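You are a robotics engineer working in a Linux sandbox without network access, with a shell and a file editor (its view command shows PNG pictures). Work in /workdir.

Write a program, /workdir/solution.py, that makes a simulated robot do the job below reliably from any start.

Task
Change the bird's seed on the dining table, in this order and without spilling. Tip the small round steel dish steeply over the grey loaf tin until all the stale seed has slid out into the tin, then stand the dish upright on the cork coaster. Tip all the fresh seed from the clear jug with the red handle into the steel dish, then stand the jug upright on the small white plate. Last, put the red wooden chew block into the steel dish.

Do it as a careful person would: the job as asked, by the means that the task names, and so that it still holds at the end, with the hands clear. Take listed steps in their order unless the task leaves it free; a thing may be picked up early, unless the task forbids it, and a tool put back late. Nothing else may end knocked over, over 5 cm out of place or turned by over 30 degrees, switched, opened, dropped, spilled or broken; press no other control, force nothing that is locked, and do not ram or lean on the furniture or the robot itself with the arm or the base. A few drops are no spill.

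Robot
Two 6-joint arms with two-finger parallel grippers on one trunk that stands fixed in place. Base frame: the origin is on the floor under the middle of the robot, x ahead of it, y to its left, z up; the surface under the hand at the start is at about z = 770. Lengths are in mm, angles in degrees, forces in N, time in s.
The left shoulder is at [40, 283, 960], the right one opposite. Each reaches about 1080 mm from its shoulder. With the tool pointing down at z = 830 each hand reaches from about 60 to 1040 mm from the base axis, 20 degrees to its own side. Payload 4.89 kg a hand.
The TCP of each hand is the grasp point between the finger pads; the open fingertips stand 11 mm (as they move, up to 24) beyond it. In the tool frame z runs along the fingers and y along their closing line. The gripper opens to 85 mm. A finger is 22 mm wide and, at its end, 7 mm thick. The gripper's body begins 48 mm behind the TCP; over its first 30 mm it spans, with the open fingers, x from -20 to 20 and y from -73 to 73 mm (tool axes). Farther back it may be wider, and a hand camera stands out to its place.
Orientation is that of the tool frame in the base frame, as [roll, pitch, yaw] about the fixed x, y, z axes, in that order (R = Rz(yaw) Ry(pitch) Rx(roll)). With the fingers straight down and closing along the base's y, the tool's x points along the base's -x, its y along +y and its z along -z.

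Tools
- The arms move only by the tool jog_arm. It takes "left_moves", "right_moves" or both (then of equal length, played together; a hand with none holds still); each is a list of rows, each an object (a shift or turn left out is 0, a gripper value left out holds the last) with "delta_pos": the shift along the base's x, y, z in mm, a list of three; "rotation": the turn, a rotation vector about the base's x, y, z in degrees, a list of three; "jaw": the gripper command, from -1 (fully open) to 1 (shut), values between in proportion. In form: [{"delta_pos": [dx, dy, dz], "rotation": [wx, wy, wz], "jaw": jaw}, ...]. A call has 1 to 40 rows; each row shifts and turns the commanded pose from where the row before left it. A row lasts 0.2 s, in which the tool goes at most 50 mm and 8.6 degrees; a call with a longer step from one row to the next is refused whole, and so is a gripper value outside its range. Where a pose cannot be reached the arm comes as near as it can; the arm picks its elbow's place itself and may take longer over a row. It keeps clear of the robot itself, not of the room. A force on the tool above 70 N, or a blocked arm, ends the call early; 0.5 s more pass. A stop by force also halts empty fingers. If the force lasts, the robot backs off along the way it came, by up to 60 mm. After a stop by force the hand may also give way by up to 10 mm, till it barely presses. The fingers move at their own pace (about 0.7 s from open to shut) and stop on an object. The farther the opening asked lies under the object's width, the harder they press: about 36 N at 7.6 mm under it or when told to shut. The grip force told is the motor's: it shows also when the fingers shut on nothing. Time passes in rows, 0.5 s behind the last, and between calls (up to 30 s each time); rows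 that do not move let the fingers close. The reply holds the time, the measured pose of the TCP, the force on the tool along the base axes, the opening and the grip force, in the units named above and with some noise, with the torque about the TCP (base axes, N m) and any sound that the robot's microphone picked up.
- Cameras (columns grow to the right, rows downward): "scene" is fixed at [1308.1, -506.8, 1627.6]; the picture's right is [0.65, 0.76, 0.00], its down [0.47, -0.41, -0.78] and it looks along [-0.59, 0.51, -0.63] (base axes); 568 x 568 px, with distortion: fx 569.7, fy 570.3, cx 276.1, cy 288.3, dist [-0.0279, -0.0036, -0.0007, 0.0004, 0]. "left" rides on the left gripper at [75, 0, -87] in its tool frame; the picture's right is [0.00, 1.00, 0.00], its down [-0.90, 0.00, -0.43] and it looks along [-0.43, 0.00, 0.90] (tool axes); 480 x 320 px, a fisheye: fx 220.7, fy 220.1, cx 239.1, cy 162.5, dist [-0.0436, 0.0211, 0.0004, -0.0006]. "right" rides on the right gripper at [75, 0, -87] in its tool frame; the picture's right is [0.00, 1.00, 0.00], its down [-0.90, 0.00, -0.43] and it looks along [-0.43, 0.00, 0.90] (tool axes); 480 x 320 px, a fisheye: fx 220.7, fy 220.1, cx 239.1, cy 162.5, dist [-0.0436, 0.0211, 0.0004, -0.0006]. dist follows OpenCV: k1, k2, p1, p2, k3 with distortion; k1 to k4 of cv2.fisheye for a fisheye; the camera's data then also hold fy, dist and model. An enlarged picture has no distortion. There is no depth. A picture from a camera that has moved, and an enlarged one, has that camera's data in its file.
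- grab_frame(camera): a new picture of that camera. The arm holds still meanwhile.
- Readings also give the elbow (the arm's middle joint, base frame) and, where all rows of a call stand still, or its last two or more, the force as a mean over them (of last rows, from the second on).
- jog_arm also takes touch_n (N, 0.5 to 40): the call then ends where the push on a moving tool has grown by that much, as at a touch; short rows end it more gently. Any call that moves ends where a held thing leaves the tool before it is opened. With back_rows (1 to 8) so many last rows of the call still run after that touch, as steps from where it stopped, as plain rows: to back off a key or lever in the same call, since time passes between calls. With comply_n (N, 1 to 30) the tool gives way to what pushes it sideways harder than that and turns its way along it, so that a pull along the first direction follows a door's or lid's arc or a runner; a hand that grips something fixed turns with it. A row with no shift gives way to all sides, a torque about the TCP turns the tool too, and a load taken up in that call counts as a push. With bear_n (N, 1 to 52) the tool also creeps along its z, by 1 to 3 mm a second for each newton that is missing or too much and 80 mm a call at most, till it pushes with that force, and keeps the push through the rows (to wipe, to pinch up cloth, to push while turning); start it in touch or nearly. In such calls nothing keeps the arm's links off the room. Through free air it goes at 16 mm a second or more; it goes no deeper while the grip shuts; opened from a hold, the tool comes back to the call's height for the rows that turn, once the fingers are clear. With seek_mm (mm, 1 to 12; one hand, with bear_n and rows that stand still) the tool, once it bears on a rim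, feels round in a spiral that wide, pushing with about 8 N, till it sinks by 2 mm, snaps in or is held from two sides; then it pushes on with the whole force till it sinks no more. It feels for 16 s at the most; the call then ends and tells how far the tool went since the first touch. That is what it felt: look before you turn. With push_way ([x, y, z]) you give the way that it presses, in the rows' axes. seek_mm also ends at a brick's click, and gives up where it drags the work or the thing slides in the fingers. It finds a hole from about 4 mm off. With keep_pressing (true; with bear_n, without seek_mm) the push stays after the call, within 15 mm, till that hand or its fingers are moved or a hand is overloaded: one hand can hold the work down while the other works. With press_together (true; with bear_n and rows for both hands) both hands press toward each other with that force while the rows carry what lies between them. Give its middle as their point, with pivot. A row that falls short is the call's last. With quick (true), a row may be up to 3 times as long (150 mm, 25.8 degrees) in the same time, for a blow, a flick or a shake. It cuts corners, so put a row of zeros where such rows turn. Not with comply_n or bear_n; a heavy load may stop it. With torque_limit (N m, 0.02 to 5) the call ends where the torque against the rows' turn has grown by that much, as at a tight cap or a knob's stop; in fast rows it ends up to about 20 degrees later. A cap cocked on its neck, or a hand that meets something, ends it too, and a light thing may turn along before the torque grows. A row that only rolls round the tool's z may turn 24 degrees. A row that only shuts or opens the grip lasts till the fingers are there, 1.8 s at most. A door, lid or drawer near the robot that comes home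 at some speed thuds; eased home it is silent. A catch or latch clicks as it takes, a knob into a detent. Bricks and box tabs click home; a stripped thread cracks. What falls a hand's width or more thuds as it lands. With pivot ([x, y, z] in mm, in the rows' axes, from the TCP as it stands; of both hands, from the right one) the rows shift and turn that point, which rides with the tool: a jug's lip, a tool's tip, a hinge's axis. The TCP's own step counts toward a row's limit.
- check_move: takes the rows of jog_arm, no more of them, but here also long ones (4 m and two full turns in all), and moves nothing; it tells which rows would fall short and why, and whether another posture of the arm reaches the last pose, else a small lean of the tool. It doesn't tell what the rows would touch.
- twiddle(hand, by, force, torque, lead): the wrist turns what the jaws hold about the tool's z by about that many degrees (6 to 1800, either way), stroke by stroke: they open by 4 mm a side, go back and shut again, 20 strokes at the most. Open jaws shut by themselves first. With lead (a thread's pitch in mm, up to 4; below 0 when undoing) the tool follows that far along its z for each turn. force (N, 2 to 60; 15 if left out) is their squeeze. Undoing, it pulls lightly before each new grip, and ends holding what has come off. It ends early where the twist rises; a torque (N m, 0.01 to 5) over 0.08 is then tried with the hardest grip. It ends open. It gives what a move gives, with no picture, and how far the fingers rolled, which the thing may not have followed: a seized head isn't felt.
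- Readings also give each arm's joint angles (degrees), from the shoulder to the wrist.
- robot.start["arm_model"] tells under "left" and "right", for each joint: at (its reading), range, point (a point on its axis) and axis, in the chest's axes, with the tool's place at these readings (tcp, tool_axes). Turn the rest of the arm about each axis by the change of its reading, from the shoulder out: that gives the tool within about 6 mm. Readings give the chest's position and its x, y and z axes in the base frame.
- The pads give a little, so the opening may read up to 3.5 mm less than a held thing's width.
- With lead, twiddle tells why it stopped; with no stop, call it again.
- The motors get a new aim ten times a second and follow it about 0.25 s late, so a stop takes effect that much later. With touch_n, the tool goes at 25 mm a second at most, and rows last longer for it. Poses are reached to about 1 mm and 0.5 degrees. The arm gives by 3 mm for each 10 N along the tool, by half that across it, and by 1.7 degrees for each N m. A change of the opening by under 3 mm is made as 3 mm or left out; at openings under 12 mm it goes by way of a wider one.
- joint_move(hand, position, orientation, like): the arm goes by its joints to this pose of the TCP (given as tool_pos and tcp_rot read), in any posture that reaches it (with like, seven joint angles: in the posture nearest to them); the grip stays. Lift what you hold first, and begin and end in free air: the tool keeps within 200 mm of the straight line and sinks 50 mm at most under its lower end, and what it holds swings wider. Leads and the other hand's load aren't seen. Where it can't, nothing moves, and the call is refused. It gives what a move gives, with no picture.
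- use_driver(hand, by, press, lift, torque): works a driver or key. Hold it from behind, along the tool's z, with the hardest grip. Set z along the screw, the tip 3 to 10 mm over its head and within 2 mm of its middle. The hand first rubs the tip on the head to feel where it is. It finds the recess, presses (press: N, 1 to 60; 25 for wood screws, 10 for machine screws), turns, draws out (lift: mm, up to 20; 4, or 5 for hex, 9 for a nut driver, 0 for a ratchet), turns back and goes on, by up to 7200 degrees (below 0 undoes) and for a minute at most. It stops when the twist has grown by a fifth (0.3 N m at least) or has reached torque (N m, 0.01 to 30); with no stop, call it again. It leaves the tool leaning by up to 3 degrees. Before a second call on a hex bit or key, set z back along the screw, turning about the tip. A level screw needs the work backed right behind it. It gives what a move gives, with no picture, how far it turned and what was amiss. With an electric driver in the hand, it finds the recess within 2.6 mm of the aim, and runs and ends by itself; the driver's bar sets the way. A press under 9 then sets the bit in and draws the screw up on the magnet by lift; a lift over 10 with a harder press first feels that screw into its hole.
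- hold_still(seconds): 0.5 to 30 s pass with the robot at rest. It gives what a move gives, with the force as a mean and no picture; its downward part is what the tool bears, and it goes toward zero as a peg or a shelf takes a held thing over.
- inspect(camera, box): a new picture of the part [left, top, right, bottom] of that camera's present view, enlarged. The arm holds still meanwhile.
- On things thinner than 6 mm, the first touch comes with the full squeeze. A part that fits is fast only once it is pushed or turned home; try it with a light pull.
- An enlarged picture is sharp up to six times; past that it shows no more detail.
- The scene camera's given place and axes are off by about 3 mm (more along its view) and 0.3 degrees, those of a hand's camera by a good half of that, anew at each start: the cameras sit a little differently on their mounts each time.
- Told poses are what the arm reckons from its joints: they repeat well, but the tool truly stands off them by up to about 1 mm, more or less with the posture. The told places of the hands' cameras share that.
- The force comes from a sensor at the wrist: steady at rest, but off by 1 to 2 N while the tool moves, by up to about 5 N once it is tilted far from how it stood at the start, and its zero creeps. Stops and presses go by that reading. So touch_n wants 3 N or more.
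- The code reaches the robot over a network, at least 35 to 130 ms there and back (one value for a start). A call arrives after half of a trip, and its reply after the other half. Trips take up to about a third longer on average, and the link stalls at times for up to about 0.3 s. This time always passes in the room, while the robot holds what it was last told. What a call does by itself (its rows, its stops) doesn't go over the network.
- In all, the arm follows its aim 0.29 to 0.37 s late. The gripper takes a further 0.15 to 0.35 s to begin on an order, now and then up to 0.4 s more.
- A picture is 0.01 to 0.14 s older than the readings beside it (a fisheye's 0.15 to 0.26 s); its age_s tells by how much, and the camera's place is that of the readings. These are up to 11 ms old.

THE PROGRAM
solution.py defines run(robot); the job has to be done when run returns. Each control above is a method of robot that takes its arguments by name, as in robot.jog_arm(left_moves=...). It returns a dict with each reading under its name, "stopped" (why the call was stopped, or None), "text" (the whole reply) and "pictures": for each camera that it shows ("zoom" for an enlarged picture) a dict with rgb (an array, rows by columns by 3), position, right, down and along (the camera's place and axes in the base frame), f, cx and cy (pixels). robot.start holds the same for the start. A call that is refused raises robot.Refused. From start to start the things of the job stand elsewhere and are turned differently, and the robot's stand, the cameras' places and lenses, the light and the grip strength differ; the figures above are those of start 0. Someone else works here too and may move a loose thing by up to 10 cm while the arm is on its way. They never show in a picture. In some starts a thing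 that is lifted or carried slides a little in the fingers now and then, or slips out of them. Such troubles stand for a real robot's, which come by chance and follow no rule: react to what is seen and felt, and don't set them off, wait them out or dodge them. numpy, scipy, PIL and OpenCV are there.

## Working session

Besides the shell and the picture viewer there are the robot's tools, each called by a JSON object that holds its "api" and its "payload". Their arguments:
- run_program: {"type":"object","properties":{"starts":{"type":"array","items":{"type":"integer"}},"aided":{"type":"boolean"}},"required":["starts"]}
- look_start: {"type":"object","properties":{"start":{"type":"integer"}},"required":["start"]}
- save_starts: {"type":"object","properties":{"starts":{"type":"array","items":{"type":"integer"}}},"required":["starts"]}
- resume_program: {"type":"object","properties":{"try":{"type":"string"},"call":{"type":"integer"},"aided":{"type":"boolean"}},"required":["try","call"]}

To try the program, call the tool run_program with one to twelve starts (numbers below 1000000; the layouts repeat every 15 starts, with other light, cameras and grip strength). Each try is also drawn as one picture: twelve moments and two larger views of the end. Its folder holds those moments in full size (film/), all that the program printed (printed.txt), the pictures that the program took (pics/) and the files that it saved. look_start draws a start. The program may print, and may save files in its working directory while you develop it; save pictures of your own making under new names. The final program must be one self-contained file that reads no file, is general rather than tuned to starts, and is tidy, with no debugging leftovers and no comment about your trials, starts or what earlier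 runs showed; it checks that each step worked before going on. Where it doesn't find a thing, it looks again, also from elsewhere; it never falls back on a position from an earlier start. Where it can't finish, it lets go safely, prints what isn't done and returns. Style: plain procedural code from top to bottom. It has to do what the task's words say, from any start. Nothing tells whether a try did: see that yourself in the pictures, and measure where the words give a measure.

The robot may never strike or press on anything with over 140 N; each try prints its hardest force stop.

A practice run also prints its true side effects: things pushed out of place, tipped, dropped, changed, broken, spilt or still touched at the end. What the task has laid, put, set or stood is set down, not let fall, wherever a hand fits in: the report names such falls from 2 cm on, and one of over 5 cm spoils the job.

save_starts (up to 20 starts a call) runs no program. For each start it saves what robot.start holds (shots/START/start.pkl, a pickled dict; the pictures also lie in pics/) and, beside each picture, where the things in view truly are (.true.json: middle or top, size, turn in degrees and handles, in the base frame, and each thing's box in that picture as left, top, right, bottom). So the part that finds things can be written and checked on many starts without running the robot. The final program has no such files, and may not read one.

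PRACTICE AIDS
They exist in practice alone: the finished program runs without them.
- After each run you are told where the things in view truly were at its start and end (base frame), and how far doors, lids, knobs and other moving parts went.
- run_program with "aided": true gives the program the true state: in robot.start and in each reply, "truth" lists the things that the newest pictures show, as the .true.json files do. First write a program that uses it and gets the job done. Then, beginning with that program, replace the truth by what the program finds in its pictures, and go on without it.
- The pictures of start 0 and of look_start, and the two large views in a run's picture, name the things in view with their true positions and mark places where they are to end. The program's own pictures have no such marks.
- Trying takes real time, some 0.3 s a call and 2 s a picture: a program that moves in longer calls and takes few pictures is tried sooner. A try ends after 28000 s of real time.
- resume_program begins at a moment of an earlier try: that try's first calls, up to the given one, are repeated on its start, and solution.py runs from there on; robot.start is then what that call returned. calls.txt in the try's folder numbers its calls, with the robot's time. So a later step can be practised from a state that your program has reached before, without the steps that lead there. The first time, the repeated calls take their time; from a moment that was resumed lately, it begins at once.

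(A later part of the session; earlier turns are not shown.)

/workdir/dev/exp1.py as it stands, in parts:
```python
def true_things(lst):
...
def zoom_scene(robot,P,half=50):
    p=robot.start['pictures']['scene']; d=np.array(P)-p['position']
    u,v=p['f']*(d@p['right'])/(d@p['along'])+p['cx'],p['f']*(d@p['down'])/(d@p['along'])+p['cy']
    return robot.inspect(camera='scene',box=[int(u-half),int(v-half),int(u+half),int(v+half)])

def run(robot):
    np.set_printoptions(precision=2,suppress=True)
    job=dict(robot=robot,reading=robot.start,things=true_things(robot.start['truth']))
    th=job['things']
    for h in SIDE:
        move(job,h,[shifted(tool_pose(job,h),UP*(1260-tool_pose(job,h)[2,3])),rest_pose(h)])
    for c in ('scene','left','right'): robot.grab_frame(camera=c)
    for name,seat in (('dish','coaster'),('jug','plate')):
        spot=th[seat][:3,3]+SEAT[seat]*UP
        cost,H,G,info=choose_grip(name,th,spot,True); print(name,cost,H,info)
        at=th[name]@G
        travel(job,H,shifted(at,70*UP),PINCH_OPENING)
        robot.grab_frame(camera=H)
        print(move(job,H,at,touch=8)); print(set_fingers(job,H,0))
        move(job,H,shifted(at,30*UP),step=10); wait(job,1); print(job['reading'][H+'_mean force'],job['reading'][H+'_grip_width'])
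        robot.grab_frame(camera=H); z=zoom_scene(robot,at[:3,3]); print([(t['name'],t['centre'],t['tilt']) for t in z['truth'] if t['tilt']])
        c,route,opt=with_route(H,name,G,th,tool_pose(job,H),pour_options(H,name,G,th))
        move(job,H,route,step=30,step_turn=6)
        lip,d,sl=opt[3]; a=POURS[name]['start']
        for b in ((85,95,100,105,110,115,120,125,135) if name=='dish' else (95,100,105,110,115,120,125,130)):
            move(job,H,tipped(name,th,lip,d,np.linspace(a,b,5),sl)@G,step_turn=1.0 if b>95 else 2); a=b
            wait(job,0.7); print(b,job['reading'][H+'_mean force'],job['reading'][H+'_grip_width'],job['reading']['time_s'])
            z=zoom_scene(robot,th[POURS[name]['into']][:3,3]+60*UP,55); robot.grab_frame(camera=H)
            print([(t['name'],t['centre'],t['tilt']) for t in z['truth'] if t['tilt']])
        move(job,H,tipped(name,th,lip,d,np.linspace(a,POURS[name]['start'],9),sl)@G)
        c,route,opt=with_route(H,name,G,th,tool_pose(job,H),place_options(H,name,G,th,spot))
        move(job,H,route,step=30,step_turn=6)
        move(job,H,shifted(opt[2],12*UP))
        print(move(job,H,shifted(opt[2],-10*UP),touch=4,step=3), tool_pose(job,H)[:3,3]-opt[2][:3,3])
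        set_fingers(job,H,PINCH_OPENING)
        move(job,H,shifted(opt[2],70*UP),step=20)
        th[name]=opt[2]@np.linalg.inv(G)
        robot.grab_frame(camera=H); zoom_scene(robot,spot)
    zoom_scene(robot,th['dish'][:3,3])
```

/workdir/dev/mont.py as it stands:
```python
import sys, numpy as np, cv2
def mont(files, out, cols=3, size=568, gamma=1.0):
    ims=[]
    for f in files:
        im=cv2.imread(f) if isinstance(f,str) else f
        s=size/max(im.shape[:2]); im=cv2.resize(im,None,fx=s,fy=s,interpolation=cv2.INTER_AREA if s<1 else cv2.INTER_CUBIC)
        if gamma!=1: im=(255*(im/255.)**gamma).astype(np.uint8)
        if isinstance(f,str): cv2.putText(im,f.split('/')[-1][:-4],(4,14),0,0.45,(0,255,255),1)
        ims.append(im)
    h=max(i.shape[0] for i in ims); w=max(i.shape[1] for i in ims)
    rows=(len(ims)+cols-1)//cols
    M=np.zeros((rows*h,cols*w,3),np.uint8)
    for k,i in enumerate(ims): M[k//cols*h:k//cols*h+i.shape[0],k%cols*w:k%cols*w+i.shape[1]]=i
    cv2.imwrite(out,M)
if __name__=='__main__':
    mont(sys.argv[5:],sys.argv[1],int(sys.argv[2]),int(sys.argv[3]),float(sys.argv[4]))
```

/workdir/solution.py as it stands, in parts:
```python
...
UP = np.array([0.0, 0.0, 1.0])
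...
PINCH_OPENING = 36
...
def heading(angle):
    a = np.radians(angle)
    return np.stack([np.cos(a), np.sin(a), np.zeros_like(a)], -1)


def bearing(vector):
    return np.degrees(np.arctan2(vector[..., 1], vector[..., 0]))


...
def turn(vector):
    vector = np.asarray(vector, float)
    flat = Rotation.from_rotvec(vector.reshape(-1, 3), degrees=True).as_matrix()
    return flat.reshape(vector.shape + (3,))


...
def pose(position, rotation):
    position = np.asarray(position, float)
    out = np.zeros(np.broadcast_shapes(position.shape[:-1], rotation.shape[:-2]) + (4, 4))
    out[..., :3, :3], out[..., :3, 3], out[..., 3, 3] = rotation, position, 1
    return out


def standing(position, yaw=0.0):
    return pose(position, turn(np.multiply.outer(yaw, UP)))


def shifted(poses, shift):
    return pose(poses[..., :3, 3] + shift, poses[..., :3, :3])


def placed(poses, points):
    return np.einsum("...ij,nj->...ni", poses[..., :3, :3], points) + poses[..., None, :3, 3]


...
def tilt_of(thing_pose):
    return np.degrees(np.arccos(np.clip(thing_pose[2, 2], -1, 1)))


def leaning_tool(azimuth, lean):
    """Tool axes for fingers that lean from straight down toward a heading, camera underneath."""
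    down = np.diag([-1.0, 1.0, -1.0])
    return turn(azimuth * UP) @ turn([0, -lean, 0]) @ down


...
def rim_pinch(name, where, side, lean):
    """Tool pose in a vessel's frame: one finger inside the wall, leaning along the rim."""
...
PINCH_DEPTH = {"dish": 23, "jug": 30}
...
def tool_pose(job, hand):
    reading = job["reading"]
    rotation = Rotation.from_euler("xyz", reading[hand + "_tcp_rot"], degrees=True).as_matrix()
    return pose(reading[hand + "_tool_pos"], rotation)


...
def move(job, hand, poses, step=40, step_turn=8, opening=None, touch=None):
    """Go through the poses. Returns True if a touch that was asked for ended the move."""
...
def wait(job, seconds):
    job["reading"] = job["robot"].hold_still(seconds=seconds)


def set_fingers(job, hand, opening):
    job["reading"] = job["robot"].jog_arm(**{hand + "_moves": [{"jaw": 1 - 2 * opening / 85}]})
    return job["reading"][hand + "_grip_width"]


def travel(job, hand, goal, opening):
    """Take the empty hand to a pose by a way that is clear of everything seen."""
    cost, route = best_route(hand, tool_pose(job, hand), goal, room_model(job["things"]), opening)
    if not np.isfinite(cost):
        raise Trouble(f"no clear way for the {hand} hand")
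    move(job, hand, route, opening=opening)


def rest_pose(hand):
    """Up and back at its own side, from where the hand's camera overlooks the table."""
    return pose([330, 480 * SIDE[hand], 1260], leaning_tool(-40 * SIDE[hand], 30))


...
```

{"api": "run_program", "payload": {"starts": [17,2], "aided": true}}

```text
start 17: the program ran to its end; ended at 142 s after 108 calls; force stops 0; side effects: none; picture: runs/007_start17/film.png
truly, at the start (base frame, mm): bird seed cup middle [379.0, 606.0, 795.0], turned -147.0 degrees; loaf tin middle [398.0, 832.0, 802.0], turned -172.0 degrees; cork coaster middle [773.0, 720.0, 773.0], turned -72.0 degrees; measuring jug middle [732.0, 501.0, 830.0], turned -33.0 degrees; side plate middle [447.0, 190.0, 781.0], turned 9.0 degrees; wooden chew block middle [440.0, 429.0, 785.0], turned -77.0 degrees; wooden chew block middle [350.0, 720.0, 785.0], turned -90.0 degrees
truly, at the end (base frame, mm): bird seed cup middle [774.0, 720.0, 802.0], turned 133.0 degrees; loaf tin middle [398.0, 832.0, 802.0], turned -172.0 degrees; cork coaster middle [773.0, 720.0, 773.0], turned -73.0 degrees; measuring jug middle [427.0, 159.0, 841.0], turned -166.0 degrees; side plate middle [447.0, 190.0, 781.0], turned 9.0 degrees; wooden chew block middle [440.0, 429.0, 785.0], turned -77.0 degrees
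dish 1.4611674101860368 left [(np.float64(1.2746489025707095), np.float64(0.9751567924786524), (array([-84.33,  48.  ,  45.  ]),)), (np.float64(0.15840348061924195), np.float64(0.007852359730071898), ())]
False
7.8
[0.24, 0.8, -0.92] 7.8
[]
85 [-0.07, -1.5, -1.61] 7.8 37.6
[('bird seed cup', [327.0, 795.0, 899.0], 85)]
95 [-0.59, -1.37, -1.31] 7.8 41.1
[('bird seed cup', [331.0, 800.0, 895.0], 95)]
100 [-0.46, -1.59, -1.5] 7.8 44.5
[('bird seed cup', [335.0, 803.0, 892.0], 100)]
105 [-0.4, -2.22, -1.89] 7.8 48.0
[('bird seed cup', [337.0, 807.0, 893.0], 105)]
110 [-0.74, -2.41, -1.66] 7.8 51.4
[('bird seed cup', [340.0, 810.0, 895.0], 110)]
115 [-0.63, -2.41, -1.48] 7.8 54.9
[('bird seed cup', [343.0, 813.0, 895.0], 115)]
120 [-0.92, -2.69, -1.86] 7.8 58.3
[('bird seed cup', [346.0, 816.0, 895.0], 119)]
125 [-1.1, -2.66, -2.12] 7.8 61.8
[('bird seed cup', [350.0, 819.0, 895.0], 125)]
135 [-1.19, -3.73, -2.16] 7.8 66.2
[('bird seed cup', [354.0, 826.0, 894.0], 135)]
True [-0.04  0.05 -0.42]
jug 1.0181550229556717 left [(np.float64(0.8140990055452224), np.float64(0.37682228062890344), (array([-279.22,  252.  ,    0.  ]),)), (np.float64(0.20404015921013083), np.float64(0.0005253825746992761), ())]
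False
13.9
[-1.72, -1.03, -0.48] 13.3
[('measuring jug', [731.0, 498.0, 855.0], 4)]
95 [-0.95, 0.97, -0.04] 12.1 103.6
[('measuring jug', [777.0, 796.0, 879.0], 88)]
100 [-1.24, 0.41, -0.45] 12.1 107.1
[('measuring jug', [775.0, 792.0, 883.0], 94)]
105 [-1.01, -0.08, -0.18] 12.1 110.5
[('measuring jug', [774.0, 787.0, 888.0], 99)]
110 [-1.28, 0.47, -0.41] 12.1 114.0
[('measuring jug', [772.0, 782.0, 891.0], 103)]
115 [-0.67, -0.49, 0.16] 12.1 117.5
[('measuring jug', [771.0, 777.0, 896.0], 109)]
120 [-1.12, -0.11, 0.22] 12.1 120.9
[('measuring jug', [769.0, 773.0, 898.0], 113)]
125 [-1.2, -0.51, -0.08] 12.1 124.3
[('measuring jug', [767.0, 766.0, 902.0], 119)]
130 [-1.47, -0.52, -0.62] 12.1 127.8
[('measuring jug', [765.0, 761.0, 904.0], 123)]
True [ 0.08 -0.09  7.66]

start 2: the program ran to its end; ended at 142 s after 108 calls; force stops 0; side effects: none; picture: runs/007_start2/film.png
truly, at the start (base frame, mm): bird seed cup middle [379.0, 606.0, 795.0], turned -147.0 degrees; loaf tin middle [398.0, 832.0, 802.0], turned -172.0 degrees; cork coaster middle [773.0, 720.0, 773.0], turned -72.0 degrees; measuring jug middle [732.0, 501.0, 830.0], turned -33.0 degrees; side plate middle [447.0, 190.0, 781.0], turned 9.0 degrees; wooden chew block middle [440.0, 429.0, 785.0], turned -77.0 degrees; wooden chew block middle [350.0, 720.0, 785.0], turned -90.0 degrees
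truly, at the end (base frame, mm): bird seed cup middle [774.0, 720.0, 802.0], turned 133.0 degrees; loaf tin middle [398.0, 832.0, 802.0], turned -172.0 degrees; cork coaster middle [773.0, 720.0, 773.0], turned -72.0 degrees; measuring jug middle [428.0, 171.0, 835.0], turned -177.0 degrees; side plate middle [447.0, 190.0, 781.0], turned 9.0 degrees; wooden chew block middle [440.0, 429.0, 785.0], turned -77.0 degrees
dish 1.4611674101860368 left [(np.float64(1.2746489025707095), np.float64(0.9751567924786524), (array([-84.33,  48.  ,  45.  ]),)), (np.float64(0.15840348061924195), np.float64(0.007852359730071898), ())]
False
7.9
[0.02, -0.94, -3.2] 7.6
[('bird seed cup', [378.0, 606.0, 825.0], 1)]
85 [0.51, -0.11, -2.78] 7.6 37.6
[('bird seed cup', [327.0, 795.0, 899.0], 85)]
95 [0.51, 0.13, -3.1] 7.6 41.0
[('bird seed cup', [332.0, 800.0, 895.0], 95)]
100 [0.39, 0.38, -3.12] 7.6 44.4
[('bird seed cup', [335.0, 804.0, 892.0], 100)]
105 [0.87, 0.43, -3.28] 7.6 47.8
[('bird seed cup', [337.0, 806.0, 893.0], 105)]
110 [0.42, 0.7, -3.31] 7.6 51.2
[('bird seed cup', [341.0, 810.0, 894.0], 109)]
115 [0.46, 0.59, -3.44] 7.6 54.6
[('bird seed cup', [343.0, 813.0, 895.0], 114)]
120 [0.38, 0.75, -3.65] 7.6 58.0
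[('bird seed cup', [347.0, 816.0, 895.0], 120)]
125 [0.31, 0.61, -4.08] 7.6 61.5
[('bird seed cup', [349.0, 820.0, 895.0], 125)]
135 [0.52, 0.65, -4.21] 7.6 65.9
[('bird seed cup', [355.0, 826.0, 893.0], 135)]
True [ 0.26  0.45 -1.12]
jug 1.0181550229556717 left [(np.float64(0.8140990055452224), np.float64(0.37682228062890344), (array([-279.22,  252.  ,    0.  ]),)), (np.float64(0.20404015921013083), np.float64(0.0005253825746992761), ())]
True
12.8
[-1.06, -0.23, -1.68] 10.1
[('measuring jug', [737.0, 506.0, 853.0], 7)]
95 [-0.89, -0.12, -1.29] 8.8 103.8
[('measuring jug', [777.0, 800.0, 869.0], 86)]
100 [-0.8, -0.26, -1.5] 8.8 107.3
[('measuring jug', [776.0, 796.0, 874.0], 91)]
105 [-1.25, -0.05, -1.42] 8.8 110.7
[('measuring jug', [774.0, 791.0, 879.0], 96)]
110 [-1.14, 0.02, -1.2] 8.8 114.1
[('measuring jug', [774.0, 789.0, 884.0], 101)]
115 [-1.11, 0.12, -1.28] 8.8 117.5
[('measuring jug', [772.0, 783.0, 887.0], 106)]
120 [-1.27, -0.32, -1.69] 8.8 120.9
[('measuring jug', [771.0, 780.0, 892.0], 111)]
125 [-1.57, -0.13, -1.76] 8.8 124.4
[('measuring jug', [769.0, 775.0, 895.0], 116)]
130 [-1.32, -0.16, -1.51] 8.8 127.8
[('measuring jug', [768.0, 769.0, 898.0], 121)]
True [ 0.58 -0.49  8.66]
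```

```bash
cd /workdir && P=runs/007_start17/pics; ls $P/*zoom.png | wc -l; python3 dev/mont.py pics/a.png 6 310 0.7 $P/*zoom.png
```

```text
22
```

View /workdir/pics/a.png

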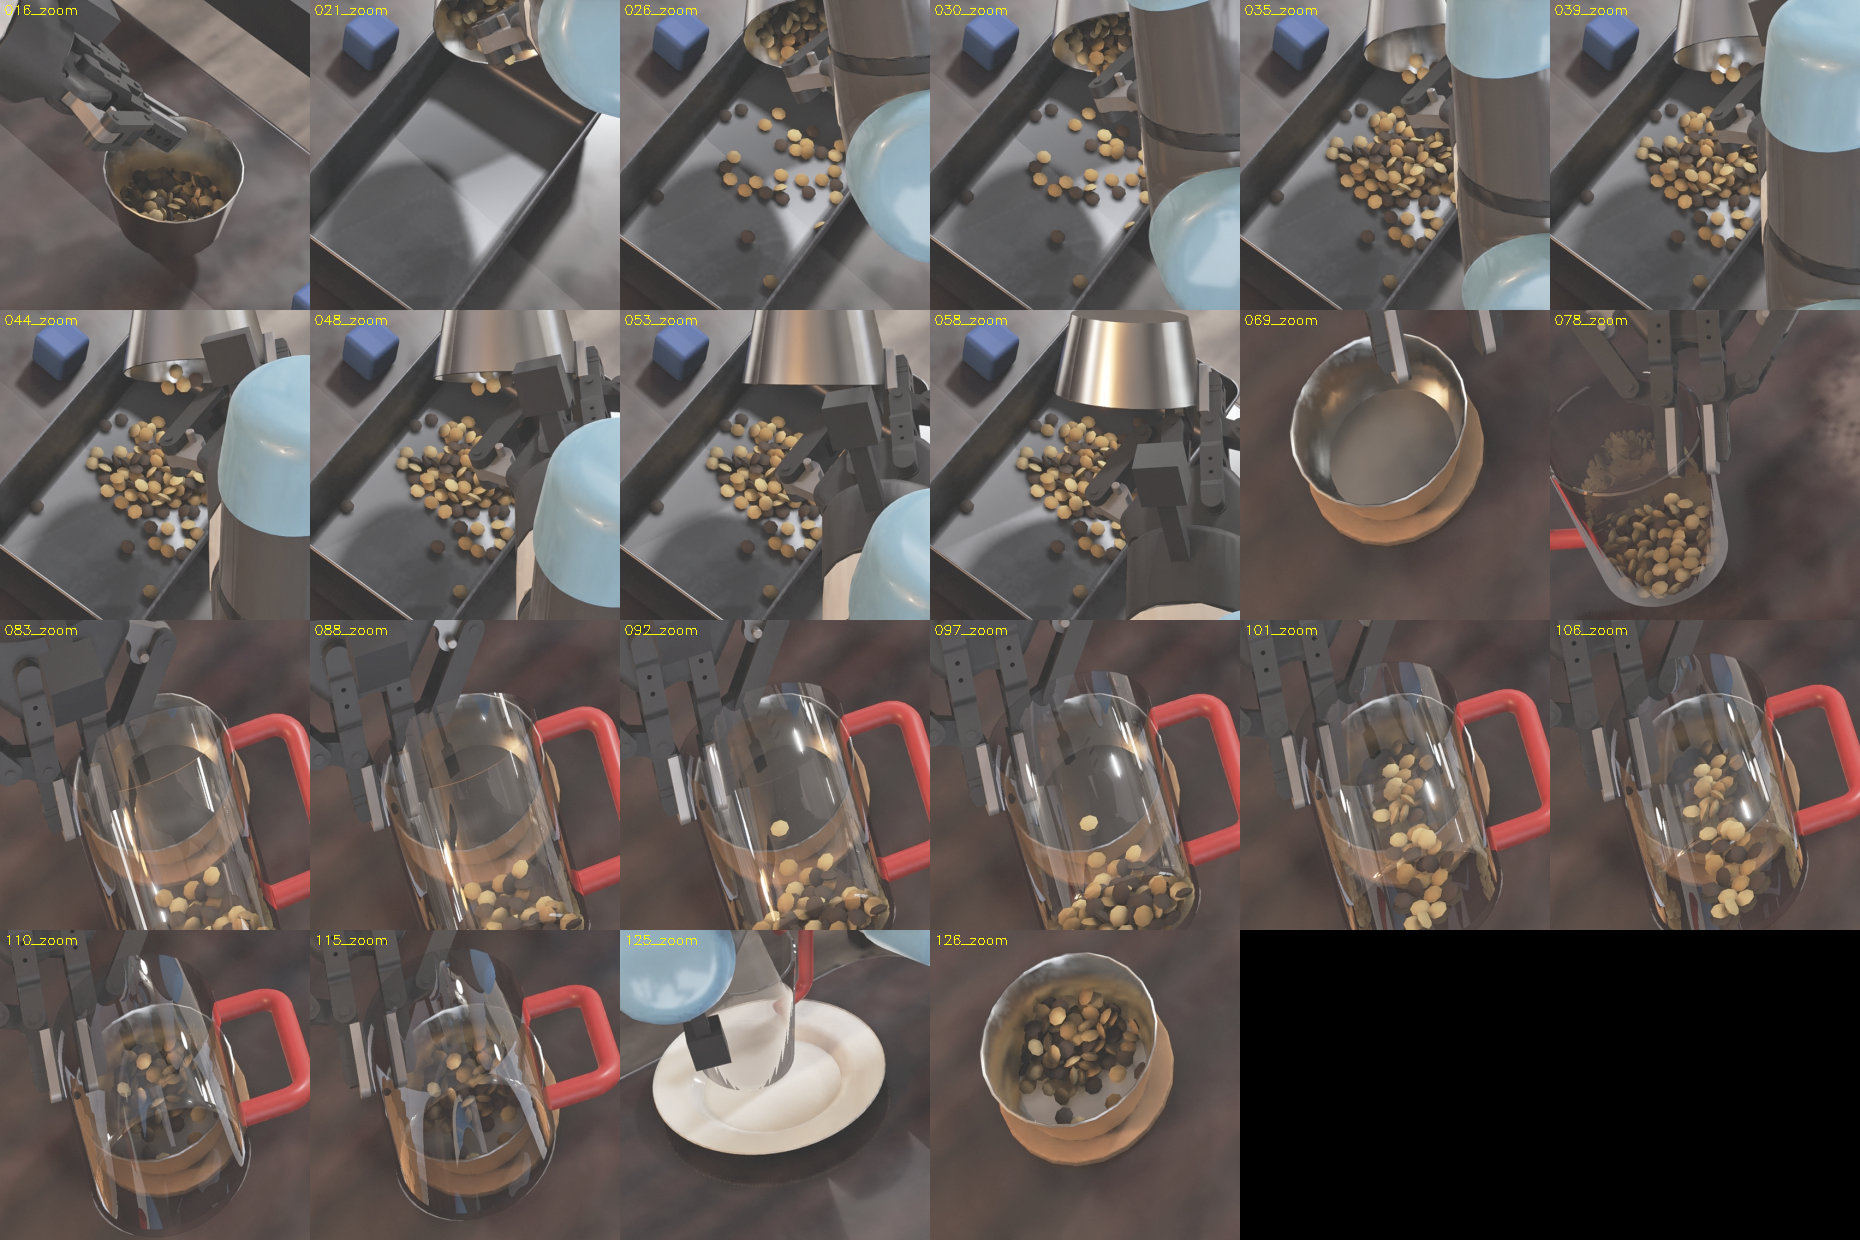

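```bash
cd /workdir && python3 - <<'EOF'
s=open('dev/exp1.py').read()
head=s[:s.index('def run(robot)')]
open('dev/exphead.py','w').write(head)
open('dev/exp2.py','w').write('''
def run(robot):
    np.set_printoptions(precision=1,suppress=True)
    job=dict(robot=robot,reading=robot.start,things=true_things(robot.start['truth']))
    th=job['things']; H='left'
    move(job,'right',[shifted(tool_pose(job,'right'),UP*(1260-tool_pose(job,'right')[2,3])),rest_pose('right')])
    def truth(G,tag):
        V=tool_pose(job,H)@np.linalg.inv(G)
        z=zoom_scene(robot,placed(V,np.array([[18,0,60.]]))[0],60)
        t=[t for t in z['truth'] if 'jug' in t['name']][0]
        print('  ',tag,'centre off',np.array(t['centre'])-placed(V,np.array([[18,0,60.]]))[0],'handle off',np.array(t['handles'][0])-placed(V,np.array([[74,0,67.]]))[0],'tilt',t['tilt'],round(tilt_of(V),1),'w',job['reading'][H+'_grip_width'],job['reading'][H+'_grip_force'],job['reading'][H+'_wrist_force'])
        return z
    def handle(alpha,h,x): return pose([x,0,h],leaning_tool(180,90-alpha))
    tests=[('rim',45,25),('rim',35,29),('rim',52,21),('han',30,0),('han',45,0)]
    for kind,a,D in tests:
        if kind=='rim':
            PINCH_DEPTH['jug']=D
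            G=rim_pinch('jug',-10-90-bearing(th['jug'][:3,0]),1,a); lip=bearing(G[:3,3])+135
        else:
            G=handle(a,100,76) ; lip=-135
        print(kind,a,D)
        at=th['jug']@G
        pre=shifted(at,60*UP) if kind=='rim' else shifted(at,-60*at[:3,2])
        travel(job,H,pre,PINCH_OPENING)
        print('   touch',move(job,H,at,touch=8)); set_fingers(job,H,0); wait(job,.5); truth(G,'shut')
        move(job,H,shifted(at,60*UP),step=15); truth(G,'lifted'); robot.grab_frame(camera=H)
        V0=shifted(th['jug'],60*UP); c=placed(V0,np.array([[0,0,80.]]))[0]; ax=heading(bearing(V0[:3,0])+lip+90)
        P=np.array([pose(c,turn(ax*t))@pose(-c,np.eye(3))@V0@G for t in np.linspace(0,85,8)])
        move(job,H,P,step_turn=6)
        move(job,H,[shifted(P[-1],UP*d) for d in (8,0,8,0)],step=8); truth(G,'tilted'); robot.grab_frame(camera=H)
        move(job,H,P[::-1],step_turn=6); truth(G,'back')
        V=th['jug']
        if (kind,a,D)==tests[2]: V=standing([640,480,770],bearing(V[:3,0])-100.); 
        at=V@G
        move(job,H,[shifted(at,60*UP),shifted(at,10*UP)]); move(job,H,shifted(at,-10*UP),touch=4,step=3)
        set_fingers(job,H,PINCH_OPENING)
        move(job,H,shifted(at,70*UP) if kind=='rim' else shifted(at,-60*at[:3,2]),step=20)
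        th['jug']=true_things(zoom_scene(robot,V[:3,3]+60*UP)['truth'])['jug']
''')
EOF
cat dev/parts/*.py dev/exphead.py dev/exp2.py > solution.py
```

```text
(no output)
```

{"api": "run_program", "payload": {"starts": [2,17,32], "aided": true}}

```text
start 2: the program ran to its end; ended at 140 s after 96 calls; force stops 0; side effects: none; picture: runs/008_start2/film.png
truly, at the start (base frame, mm): bird seed cup middle [379.0, 606.0, 795.0], turned -147.0 degrees; loaf tin middle [398.0, 832.0, 802.0], turned -172.0 degrees; cork coaster middle [773.0, 720.0, 773.0], turned -72.0 degrees; measuring jug middle [732.0, 501.0, 830.0], turned -33.0 degrees; side plate middle [447.0, 190.0, 781.0], turned 9.0 degrees; wooden chew block middle [440.0, 429.0, 785.0], turned -77.0 degrees; wooden chew block middle [350.0, 720.0, 785.0], turned -90.0 degrees
truly, at the end (base frame, mm): bird seed cup middle [379.0, 606.0, 795.0], turned -147.0 degrees; loaf tin middle [398.0, 832.0, 802.0], turned -172.0 degrees; cork coaster middle [773.0, 720.0, 773.0], turned -72.0 degrees; measuring jug middle [627.0, 465.0, 830.0], turned -143.0 degrees; side plate middle [447.0, 190.0, 781.0], turned 9.0 degrees; wooden chew block middle [440.0, 429.0, 785.0], turned -77.0 degrees; wooden chew block middle [350.0, 720.0, 785.0], turned -90.0 degrees
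rim 45 25
   touch False
   shut centre off [ 1.4 -0.9  0.2] handle off [-0.7 -3.7 -0.1] tilt 1 0.4 w 7.6 28.5 [-0.6, 0.5, 0.7]
   lifted centre off [ 1.5 -1.2  0.7] handle off [-0.3 -3.5 -0.1] tilt 1 0.3 w 7.6 28.9 [-0.6, 1.1, -1.2]
   tilted centre off [ 1.2 -0.4 -1.2] handle off [ 1.  -2.4  1.8] tilt 84 85.1 w 7.6 28.5 [0.6, 0.7, -3.2]
   back centre off [ 1.5 -0.7  0.7] handle off [-0.6 -3.5 -0.2] tilt 1 0.4 w 7.6 28.3 [-0.6, 1.1, -0.9]
rim 35 29
   touch False
   shut centre off [ 1.6 -0.7  0.3] handle off [ 0.1 -0.9  0.1] tilt 1 0.2 w 7.2 28.4 [-0.9, 0.2, 1.0]
   lifted centre off [ 1.7 -0.7  0.2] handle off [ 0.3 -0.9  0.1] tilt 1 0.3 w 7.2 28.7 [-0.7, 0.7, -1.1]
   tilted centre off [ 1.6  0.1 -1.1] handle off [ 0.7 -1.1  0.5] tilt 84 84.8 w 7.2 28.7 [1.0, 0.5, -3.6]
   back centre off [ 0.9 -0.4  0.2] handle off [-0.5 -1.5 -0.4] tilt 1 0.4 w 7.2 29.0 [-0.8, 1.1, -0.6]
rim 52 21
   touch False
   shut centre off [ 2.5 -0.6  0.9] handle off [-0.4 -3.8 -0.3] tilt 1 0.2 w 7.6 28.9 [-0.9, 0.8, 0.9]
   lifted centre off [ 2.5 -0.6  1.1] handle off [-0.6 -4.   0.4] tilt 2 0.3 w 7.6 29.2 [-1.3, 1.3, -1.0]
   tilted centre off [ 1.7 -0.8 -2.4] handle off [ 1.8 -2.1  1.6] tilt 84 85.3 w 7.6 29.1 [0.2, 0.9, -2.5]
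   back centre off [ 3.  -0.5  0.5] handle off [-0.3 -4.1  0.9] tilt 2 0.4 w 7.6 28.7 [-0.9, 1.6, -0.6]
han 30 0
   touch False
   shut centre off [ 0.6 -0.2  0.5] handle off [0.  0.8 0.2] tilt 0 0.3 w 11.5 29.0 [-1.4, 0.3, 0.5]
   lifted centre off [ 0.2 -0.6  0.1] handle off [-0.1  1.   0.2] tilt 1 0.3 w 11.5 28.3 [-1.5, 0.9, -1.3]
   tilted centre off [0.7 0.5 0.8] handle off [ 0.5  0.5 -0.1] tilt 85 85.0 w 11.5 28.8 [-0.6, 1.4, -1.0]
   back centre off [ 0.1 -0.1  0.7] handle off [-0.1  0.5  0.7] tilt 0 0.2 w 11.5 28.7 [-1.3, 0.8, -0.7]
han 45 0
   touch False
   shut centre off [ 0.1 -0.2  0.8] handle off [-0.   0.3  0.7] tilt 0 0.2 w 11.5 28.5 [-0.9, 0.5, 1.2]
   lifted centre off [-0.2 -0.6  0.9] handle off [-0.5  0.2  1. ] tilt 0 0.1 w 11.5 28.8 [-0.8, 0.0, -1.1]
   tilted centre off [0.3 0.4 0.9] handle off [ 0.   0.5 -0.2] tilt 85 84.9 w 11.5 28.8 [-0.3, 1.9, -1.5]
   back centre off [ 0.5 -0.   1. ] handle off [0.3 0.5 0.8] tilt 0 0.3 w 11.5 28.8 [-1.5, 0.3, -0.7]

start 17: the program crashed; ended at 48 s after 31 calls; force stops 0; side effects: measuring jug tipped; measuring jug is still touched; picture: runs/008_start17/film.png
truly, at the start (base frame, mm): bird seed cup middle [379.0, 606.0, 795.0], turned -147.0 degrees; loaf tin middle [398.0, 832.0, 802.0], turned -172.0 degrees; cork coaster middle [773.0, 720.0, 773.0], turned -72.0 degrees; measuring jug middle [732.0, 501.0, 830.0], turned -33.0 degrees; side plate middle [447.0, 190.0, 781.0], turned 9.0 degrees; wooden chew block middle [440.0, 429.0, 785.0], turned -77.0 degrees; wooden chew block middle [350.0, 720.0, 785.0], turned -90.0 degrees
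truly, at the end (base frame, mm): bird seed cup middle [379.0, 606.0, 795.0], turned -147.0 degrees; loaf tin middle [398.0, 832.0, 802.0], turned -172.0 degrees; cork coaster middle [773.0, 720.0, 773.0], turned -72.0 degrees; measuring jug middle [716.0, 483.0, 899.0], turned -60.0 degrees; side plate middle [447.0, 190.0, 781.0], turned 9.0 degrees; wooden chew block middle [440.0, 429.0, 785.0], turned -77.0 degrees
rim 45 25
   touch False
   shut centre off [ 1.4 -0.7  0.7] handle off [ 0.4 -2.3  0.6] tilt 1 0.2 w 7.8 32.6 [-1.8, -2.4, 1.6]
   lifted centre off [ 2.4 -1.1  0.8] handle off [ 0.7 -2.3  0.8] tilt 1 0.2 w 7.8 32.5 [-2.5, -1.9, -1.4]
   tilted centre off [ 3.9 -2.9 -4.2] handle off [ 5.6 -2.2 -0.8] tilt 82 85.2 w 7.1 32.8 [-0.5, -2.1, -2.2]
   back centre off [ 6.5 -1.3  1.3] handle off [ 3.4 -3.9  4.4] tilt 3 0.5 w 7.1 33.1 [-1.7, -1.5, -0.7]
rim 35 29
   touch False
   shut centre off [ 0.5 -0.4  0.8] handle off [-0.8 -1.7  0.5] tilt 0 0.5 w 7.8 32.6 [-0.8, -1.9, 1.1]
   lifted centre off [0.7 0.1 1.2] handle off [-1.  -1.5  0.4] tilt 1 0.3 w 7.8 33.1 [-0.9, -1.1, -1.3]
Traceback (most recent call last):
  File "solution.py", line 493, in run
    move(job,H,[shifted(P[-1],UP*d) for d in (8,0,8,0)],step=8); truth(G,'tilted'); robot.grab_frame(camera=H)
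    ~~~~^^^^^^^^^^^^^^^^^^^^^^^^^^^^^^^^^^^^^^^^^^^^^^^^^^^^^^^
  File "solution.py", line 424, in move
    raise Trouble(f"the {hand} hand fell short of its aim")
<run_path>.Trouble: the left hand fell short of its aim

start 32: the program crashed; ended at 51 s after 32 calls; force stops 0; side effects: measuring jug tipped; measuring jug is still touched; picture: runs/008_start32/film.png
truly, at the start (base frame, mm): bird seed cup middle [379.0, 606.0, 795.0], turned -147.0 degrees; loaf tin middle [398.0, 832.0, 802.0], turned -172.0 degrees; cork coaster middle [773.0, 720.0, 773.0], turned -73.0 degrees; measuring jug middle [732.0, 501.0, 830.0], turned -33.0 degrees; side plate middle [447.0, 190.0, 781.0], turned 9.0 degrees; wooden chew block middle [440.0, 429.0, 785.0], turned -77.0 degrees
truly, at the end (base frame, mm): bird seed cup middle [379.0, 606.0, 795.0], turned -147.0 degrees; loaf tin middle [398.0, 832.0, 802.0], turned -172.0 degrees; cork coaster middle [773.0, 720.0, 773.0], turned -73.0 degrees; measuring jug middle [718.0, 484.0, 897.0], turned -60.0 degrees; side plate middle [447.0, 190.0, 781.0], turned 9.0 degrees; wooden chew block middle [440.0, 429.0, 785.0], turned -77.0 degrees
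rim 45 25
   touch False
   shut centre off [ 1.9 -1.1 -0.2] handle off [-0.1 -3.7 -0.3] tilt 1 0.2 w 7.5 29.0 [-0.5, -1.2, -1.0]
   lifted centre off [ 8.3 -1.1 -1.6] handle off [ 5.5 -3.3  0.4] tilt 4 0.3 w 6.5 28.3 [-0.9, 0.2, -3.4]
   tilted centre off [ 1.2 -4.7 -7.6] handle off [ 3.1 -4.  -4.1] tilt 82 85.2 w 6.5 28.3 [-1.6, -3.4, 0.4]
   back centre off [ 8.3 -1.  -1.2] handle off [ 5.4 -3.3  1.2] tilt 3 0.4 w 6.5 28.4 [-0.7, -0.1, -3.4]
rim 35 29
   touch False
   shut centre off [ 0.2 -0.5  0.3] handle off [-2.  -2.7  0.1] tilt 1 0.3 w 7.5 28.5 [-0.1, 0.0, -1.0]
   lifted centre off [ 0.2 -1.2  0.4] handle off [-2.1 -3.4 -0.4] tilt 1 0.4 w 7.5 29.2 [-0.2, 0.4, -3.2]
Traceback (most recent call last):
  File "solution.py", line 493, in run
    move(job,H,[shifted(P[-1],UP*d) for d in (8,0,8,0)],step=8); truth(G,'tilted'); robot.grab_frame(camera=H)
    ~~~~^^^^^^^^^^^^^^^^^^^^^^^^^^^^^^^^^^^^^^^^^^^^^^^^^^^^^^^
  File "solution.py", line 424, in move
    raise Trouble(f"the {hand} hand fell short of its aim")
<run_path>.Trouble: the left hand fell short of its aim
```

```bash
cd /workdir && ls -la . dev dev/parts && cat dev/parts/10_head.py
```

```text
.:
total 52
drwxr-xr-x  7 agent agent  4096 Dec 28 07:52 .
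drwxr-xr-x 22 root  root   4096 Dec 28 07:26 ..
drwxr-xr-x  3 agent agent  4096 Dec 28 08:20 dev
drwxr-xr-x  2 agent agent  4096 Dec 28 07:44 pics
drwxr-xr-x 12 agent agent  4096 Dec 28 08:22 runs
drwxr-xr-x 22 agent agent  4096 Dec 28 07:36 shots
-rw-r--r--  1 agent agent 23922 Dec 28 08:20 solution.py
drwxr-xr-x  3 agent agent  4096 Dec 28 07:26 start0

dev:
total 64
drwxr-xr-x 3 agent agent 4096 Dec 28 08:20 .
drwxr-xr-x 7 agent agent 4096 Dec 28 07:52 ..
-rw-r--r-- 1 agent agent 5403 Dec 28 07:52 base.py
-rw-r--r-- 1 agent agent 3035 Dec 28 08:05 exp1.py
-rw-r--r-- 1 agent agent 2408 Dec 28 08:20 exp2.py
-rw-r--r-- 1 agent agent  747 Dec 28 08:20 exphead.py
-rw-r--r-- 1 agent agent 1056 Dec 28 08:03 lib.py
-rw-r--r-- 1 agent agent  846 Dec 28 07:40 mont.py
drwxr-xr-x 2 agent agent 4096 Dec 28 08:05 parts
-rw-r--r-- 1 agent agent 2099 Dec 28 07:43 t1.py
-rw-r--r-- 1 agent agent  963 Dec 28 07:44 t2.py
-rw-r--r-- 1 agent agent  660 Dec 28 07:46 t3.py
-rw-r--r-- 1 agent agent 1242 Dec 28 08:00 t4.py
-rw-r--r-- 1 agent agent  984 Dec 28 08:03 t5.py
-rw-r--r-- 1 agent agent  608 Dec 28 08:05 t6.py

dev/parts:
total 32
drwxr-xr-x 2 agent agent  4096 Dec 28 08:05 .
drwxr-xr-x 3 agent agent  4096 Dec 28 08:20 ..
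-rw-r--r-- 1 agent agent  3328 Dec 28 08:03 10_head.py
-rw-r--r-- 1 agent agent 14179 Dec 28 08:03 20_plan.py
-rw-r--r-- 1 agent agent  3260 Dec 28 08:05 40_move.py
"""Change the bird's seed: empty the dish into the tin, refill it from the jug, add the chew block.

Lengths are in mm and angles in degrees. A pose is a 4 x 4 matrix in the base frame. A thing's
pose has its origin in the middle of its foot; the jug's x axis points at its handle.
"""
import itertools

import cv2
import numpy as np
from scipy import ndimage
from scipy.spatial import ConvexHull
from scipy.spatial.transform import Rotation

TABLE = 770.0
UP = np.array([0.0, 0.0, 1.0])
SIDE = {"left": 1, "right": -1}
OTHER = {"left": "right", "right": "left"}

# Seen from above, a thing is a rectangle (half sides "core") grown by "radius".
SHAPES = {
    "dish": dict(core=(0, 0), radius=44, height=50, foot=35.5),
    "jug": dict(core=(0, 0), radius=44, height=120, foot=37),
    "tin": dict(core=(105, 50), radius=10, height=65),
    "coaster": dict(core=(0, 0), radius=48, height=7),
    "plate": dict(core=(0, 0), radius=92, height=22),
    "red block": dict(core=(13, 13), radius=2, height=30),
    "blue block": dict(core=(13, 13), radius=2, height=30),
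}
HANDLE = np.array([[45, 0, 109.5], [57, 0, 109.5], [69, 0, 109], [77, 0, 101], [77.5, 0, 86],
                   [76.5, 0, 71], [75.5, 0, 56], [74.5, 0, 41], [73, 0, 28], [63, 0, 23.5],
                   [52, 0, 23.5], [41, 0, 23.5]])
SEAT = {"coaster": 7, "plate": 6}

# Tilts of a pour: nothing runs out before "start", everything has run out by "end".
POURS = {
    "dish": dict(into="tin", start=60, end=135, before_middle=12, over_rim=10),
    "jug": dict(into="dish", start=80, end=130, before_middle=14, over_rim=6),
}
PINCH_OPENING = 36
BLOCK_OPENING = 56


class Trouble(Exception):
    """A step did not work out."""


# ---------------------------------------------------------------- geometry

def heading(angle):
    a = np.radians(angle)
    return np.stack([np.cos(a), np.sin(a), np.zeros_like(a)], -1)


def bearing(vector):
    return np.degrees(np.arctan2(vector[..., 1], vector[..., 0]))


def wrap(angle):
    return (angle + 180) % 360 - 180


def turn(vector):
    vector = np.asarray(vector, float)
    flat = Rotation.from_rotvec(vector.reshape(-1, 3), degrees=True).as_matrix()
    return flat.reshape(vector.shape + (3,))


def turn_between(a, b):
    return Rotation.from_matrix(b[:3, :3] @ a[:3, :3].T).as_rotvec(degrees=True)


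def pose(position, rotation):
    position = np.asarray(position, float)
    out = np.zeros(np.broadcast_shapes(position.shape[:-1], rotation.shape[:-2]) + (4, 4))
    out[..., :3, :3], out[..., :3, 3], out[..., 3, 3] = rotation, position, 1
    return out


def standing(position, yaw=0.0):
    return pose(position, turn(np.multiply.outer(yaw, UP)))


def shifted(poses, shift):
    return pose(poses[..., :3, 3] + shift, poses[..., :3, :3])


def placed(poses, points):
    return np.einsum("...ij,nj->...ni", poses[..., :3, :3], points) + poses[..., None, :3, 3]


def ring(radius, height, count):
    return radius * heading(np.arange(count) * 360.0 / count) + height * UP


def tilt_of(thing_pose):
    return np.degrees(np.arccos(np.clip(thing_pose[2, 2], -1, 1)))


def leaning_tool(azimuth, lean):
    """Tool axes for fingers that lean from straight down toward a heading, camera underneath."""
    down = np.diag([-1.0, 1.0, -1.0])
    return turn(azimuth * UP) @ turn([0, -lean, 0]) @ down
```

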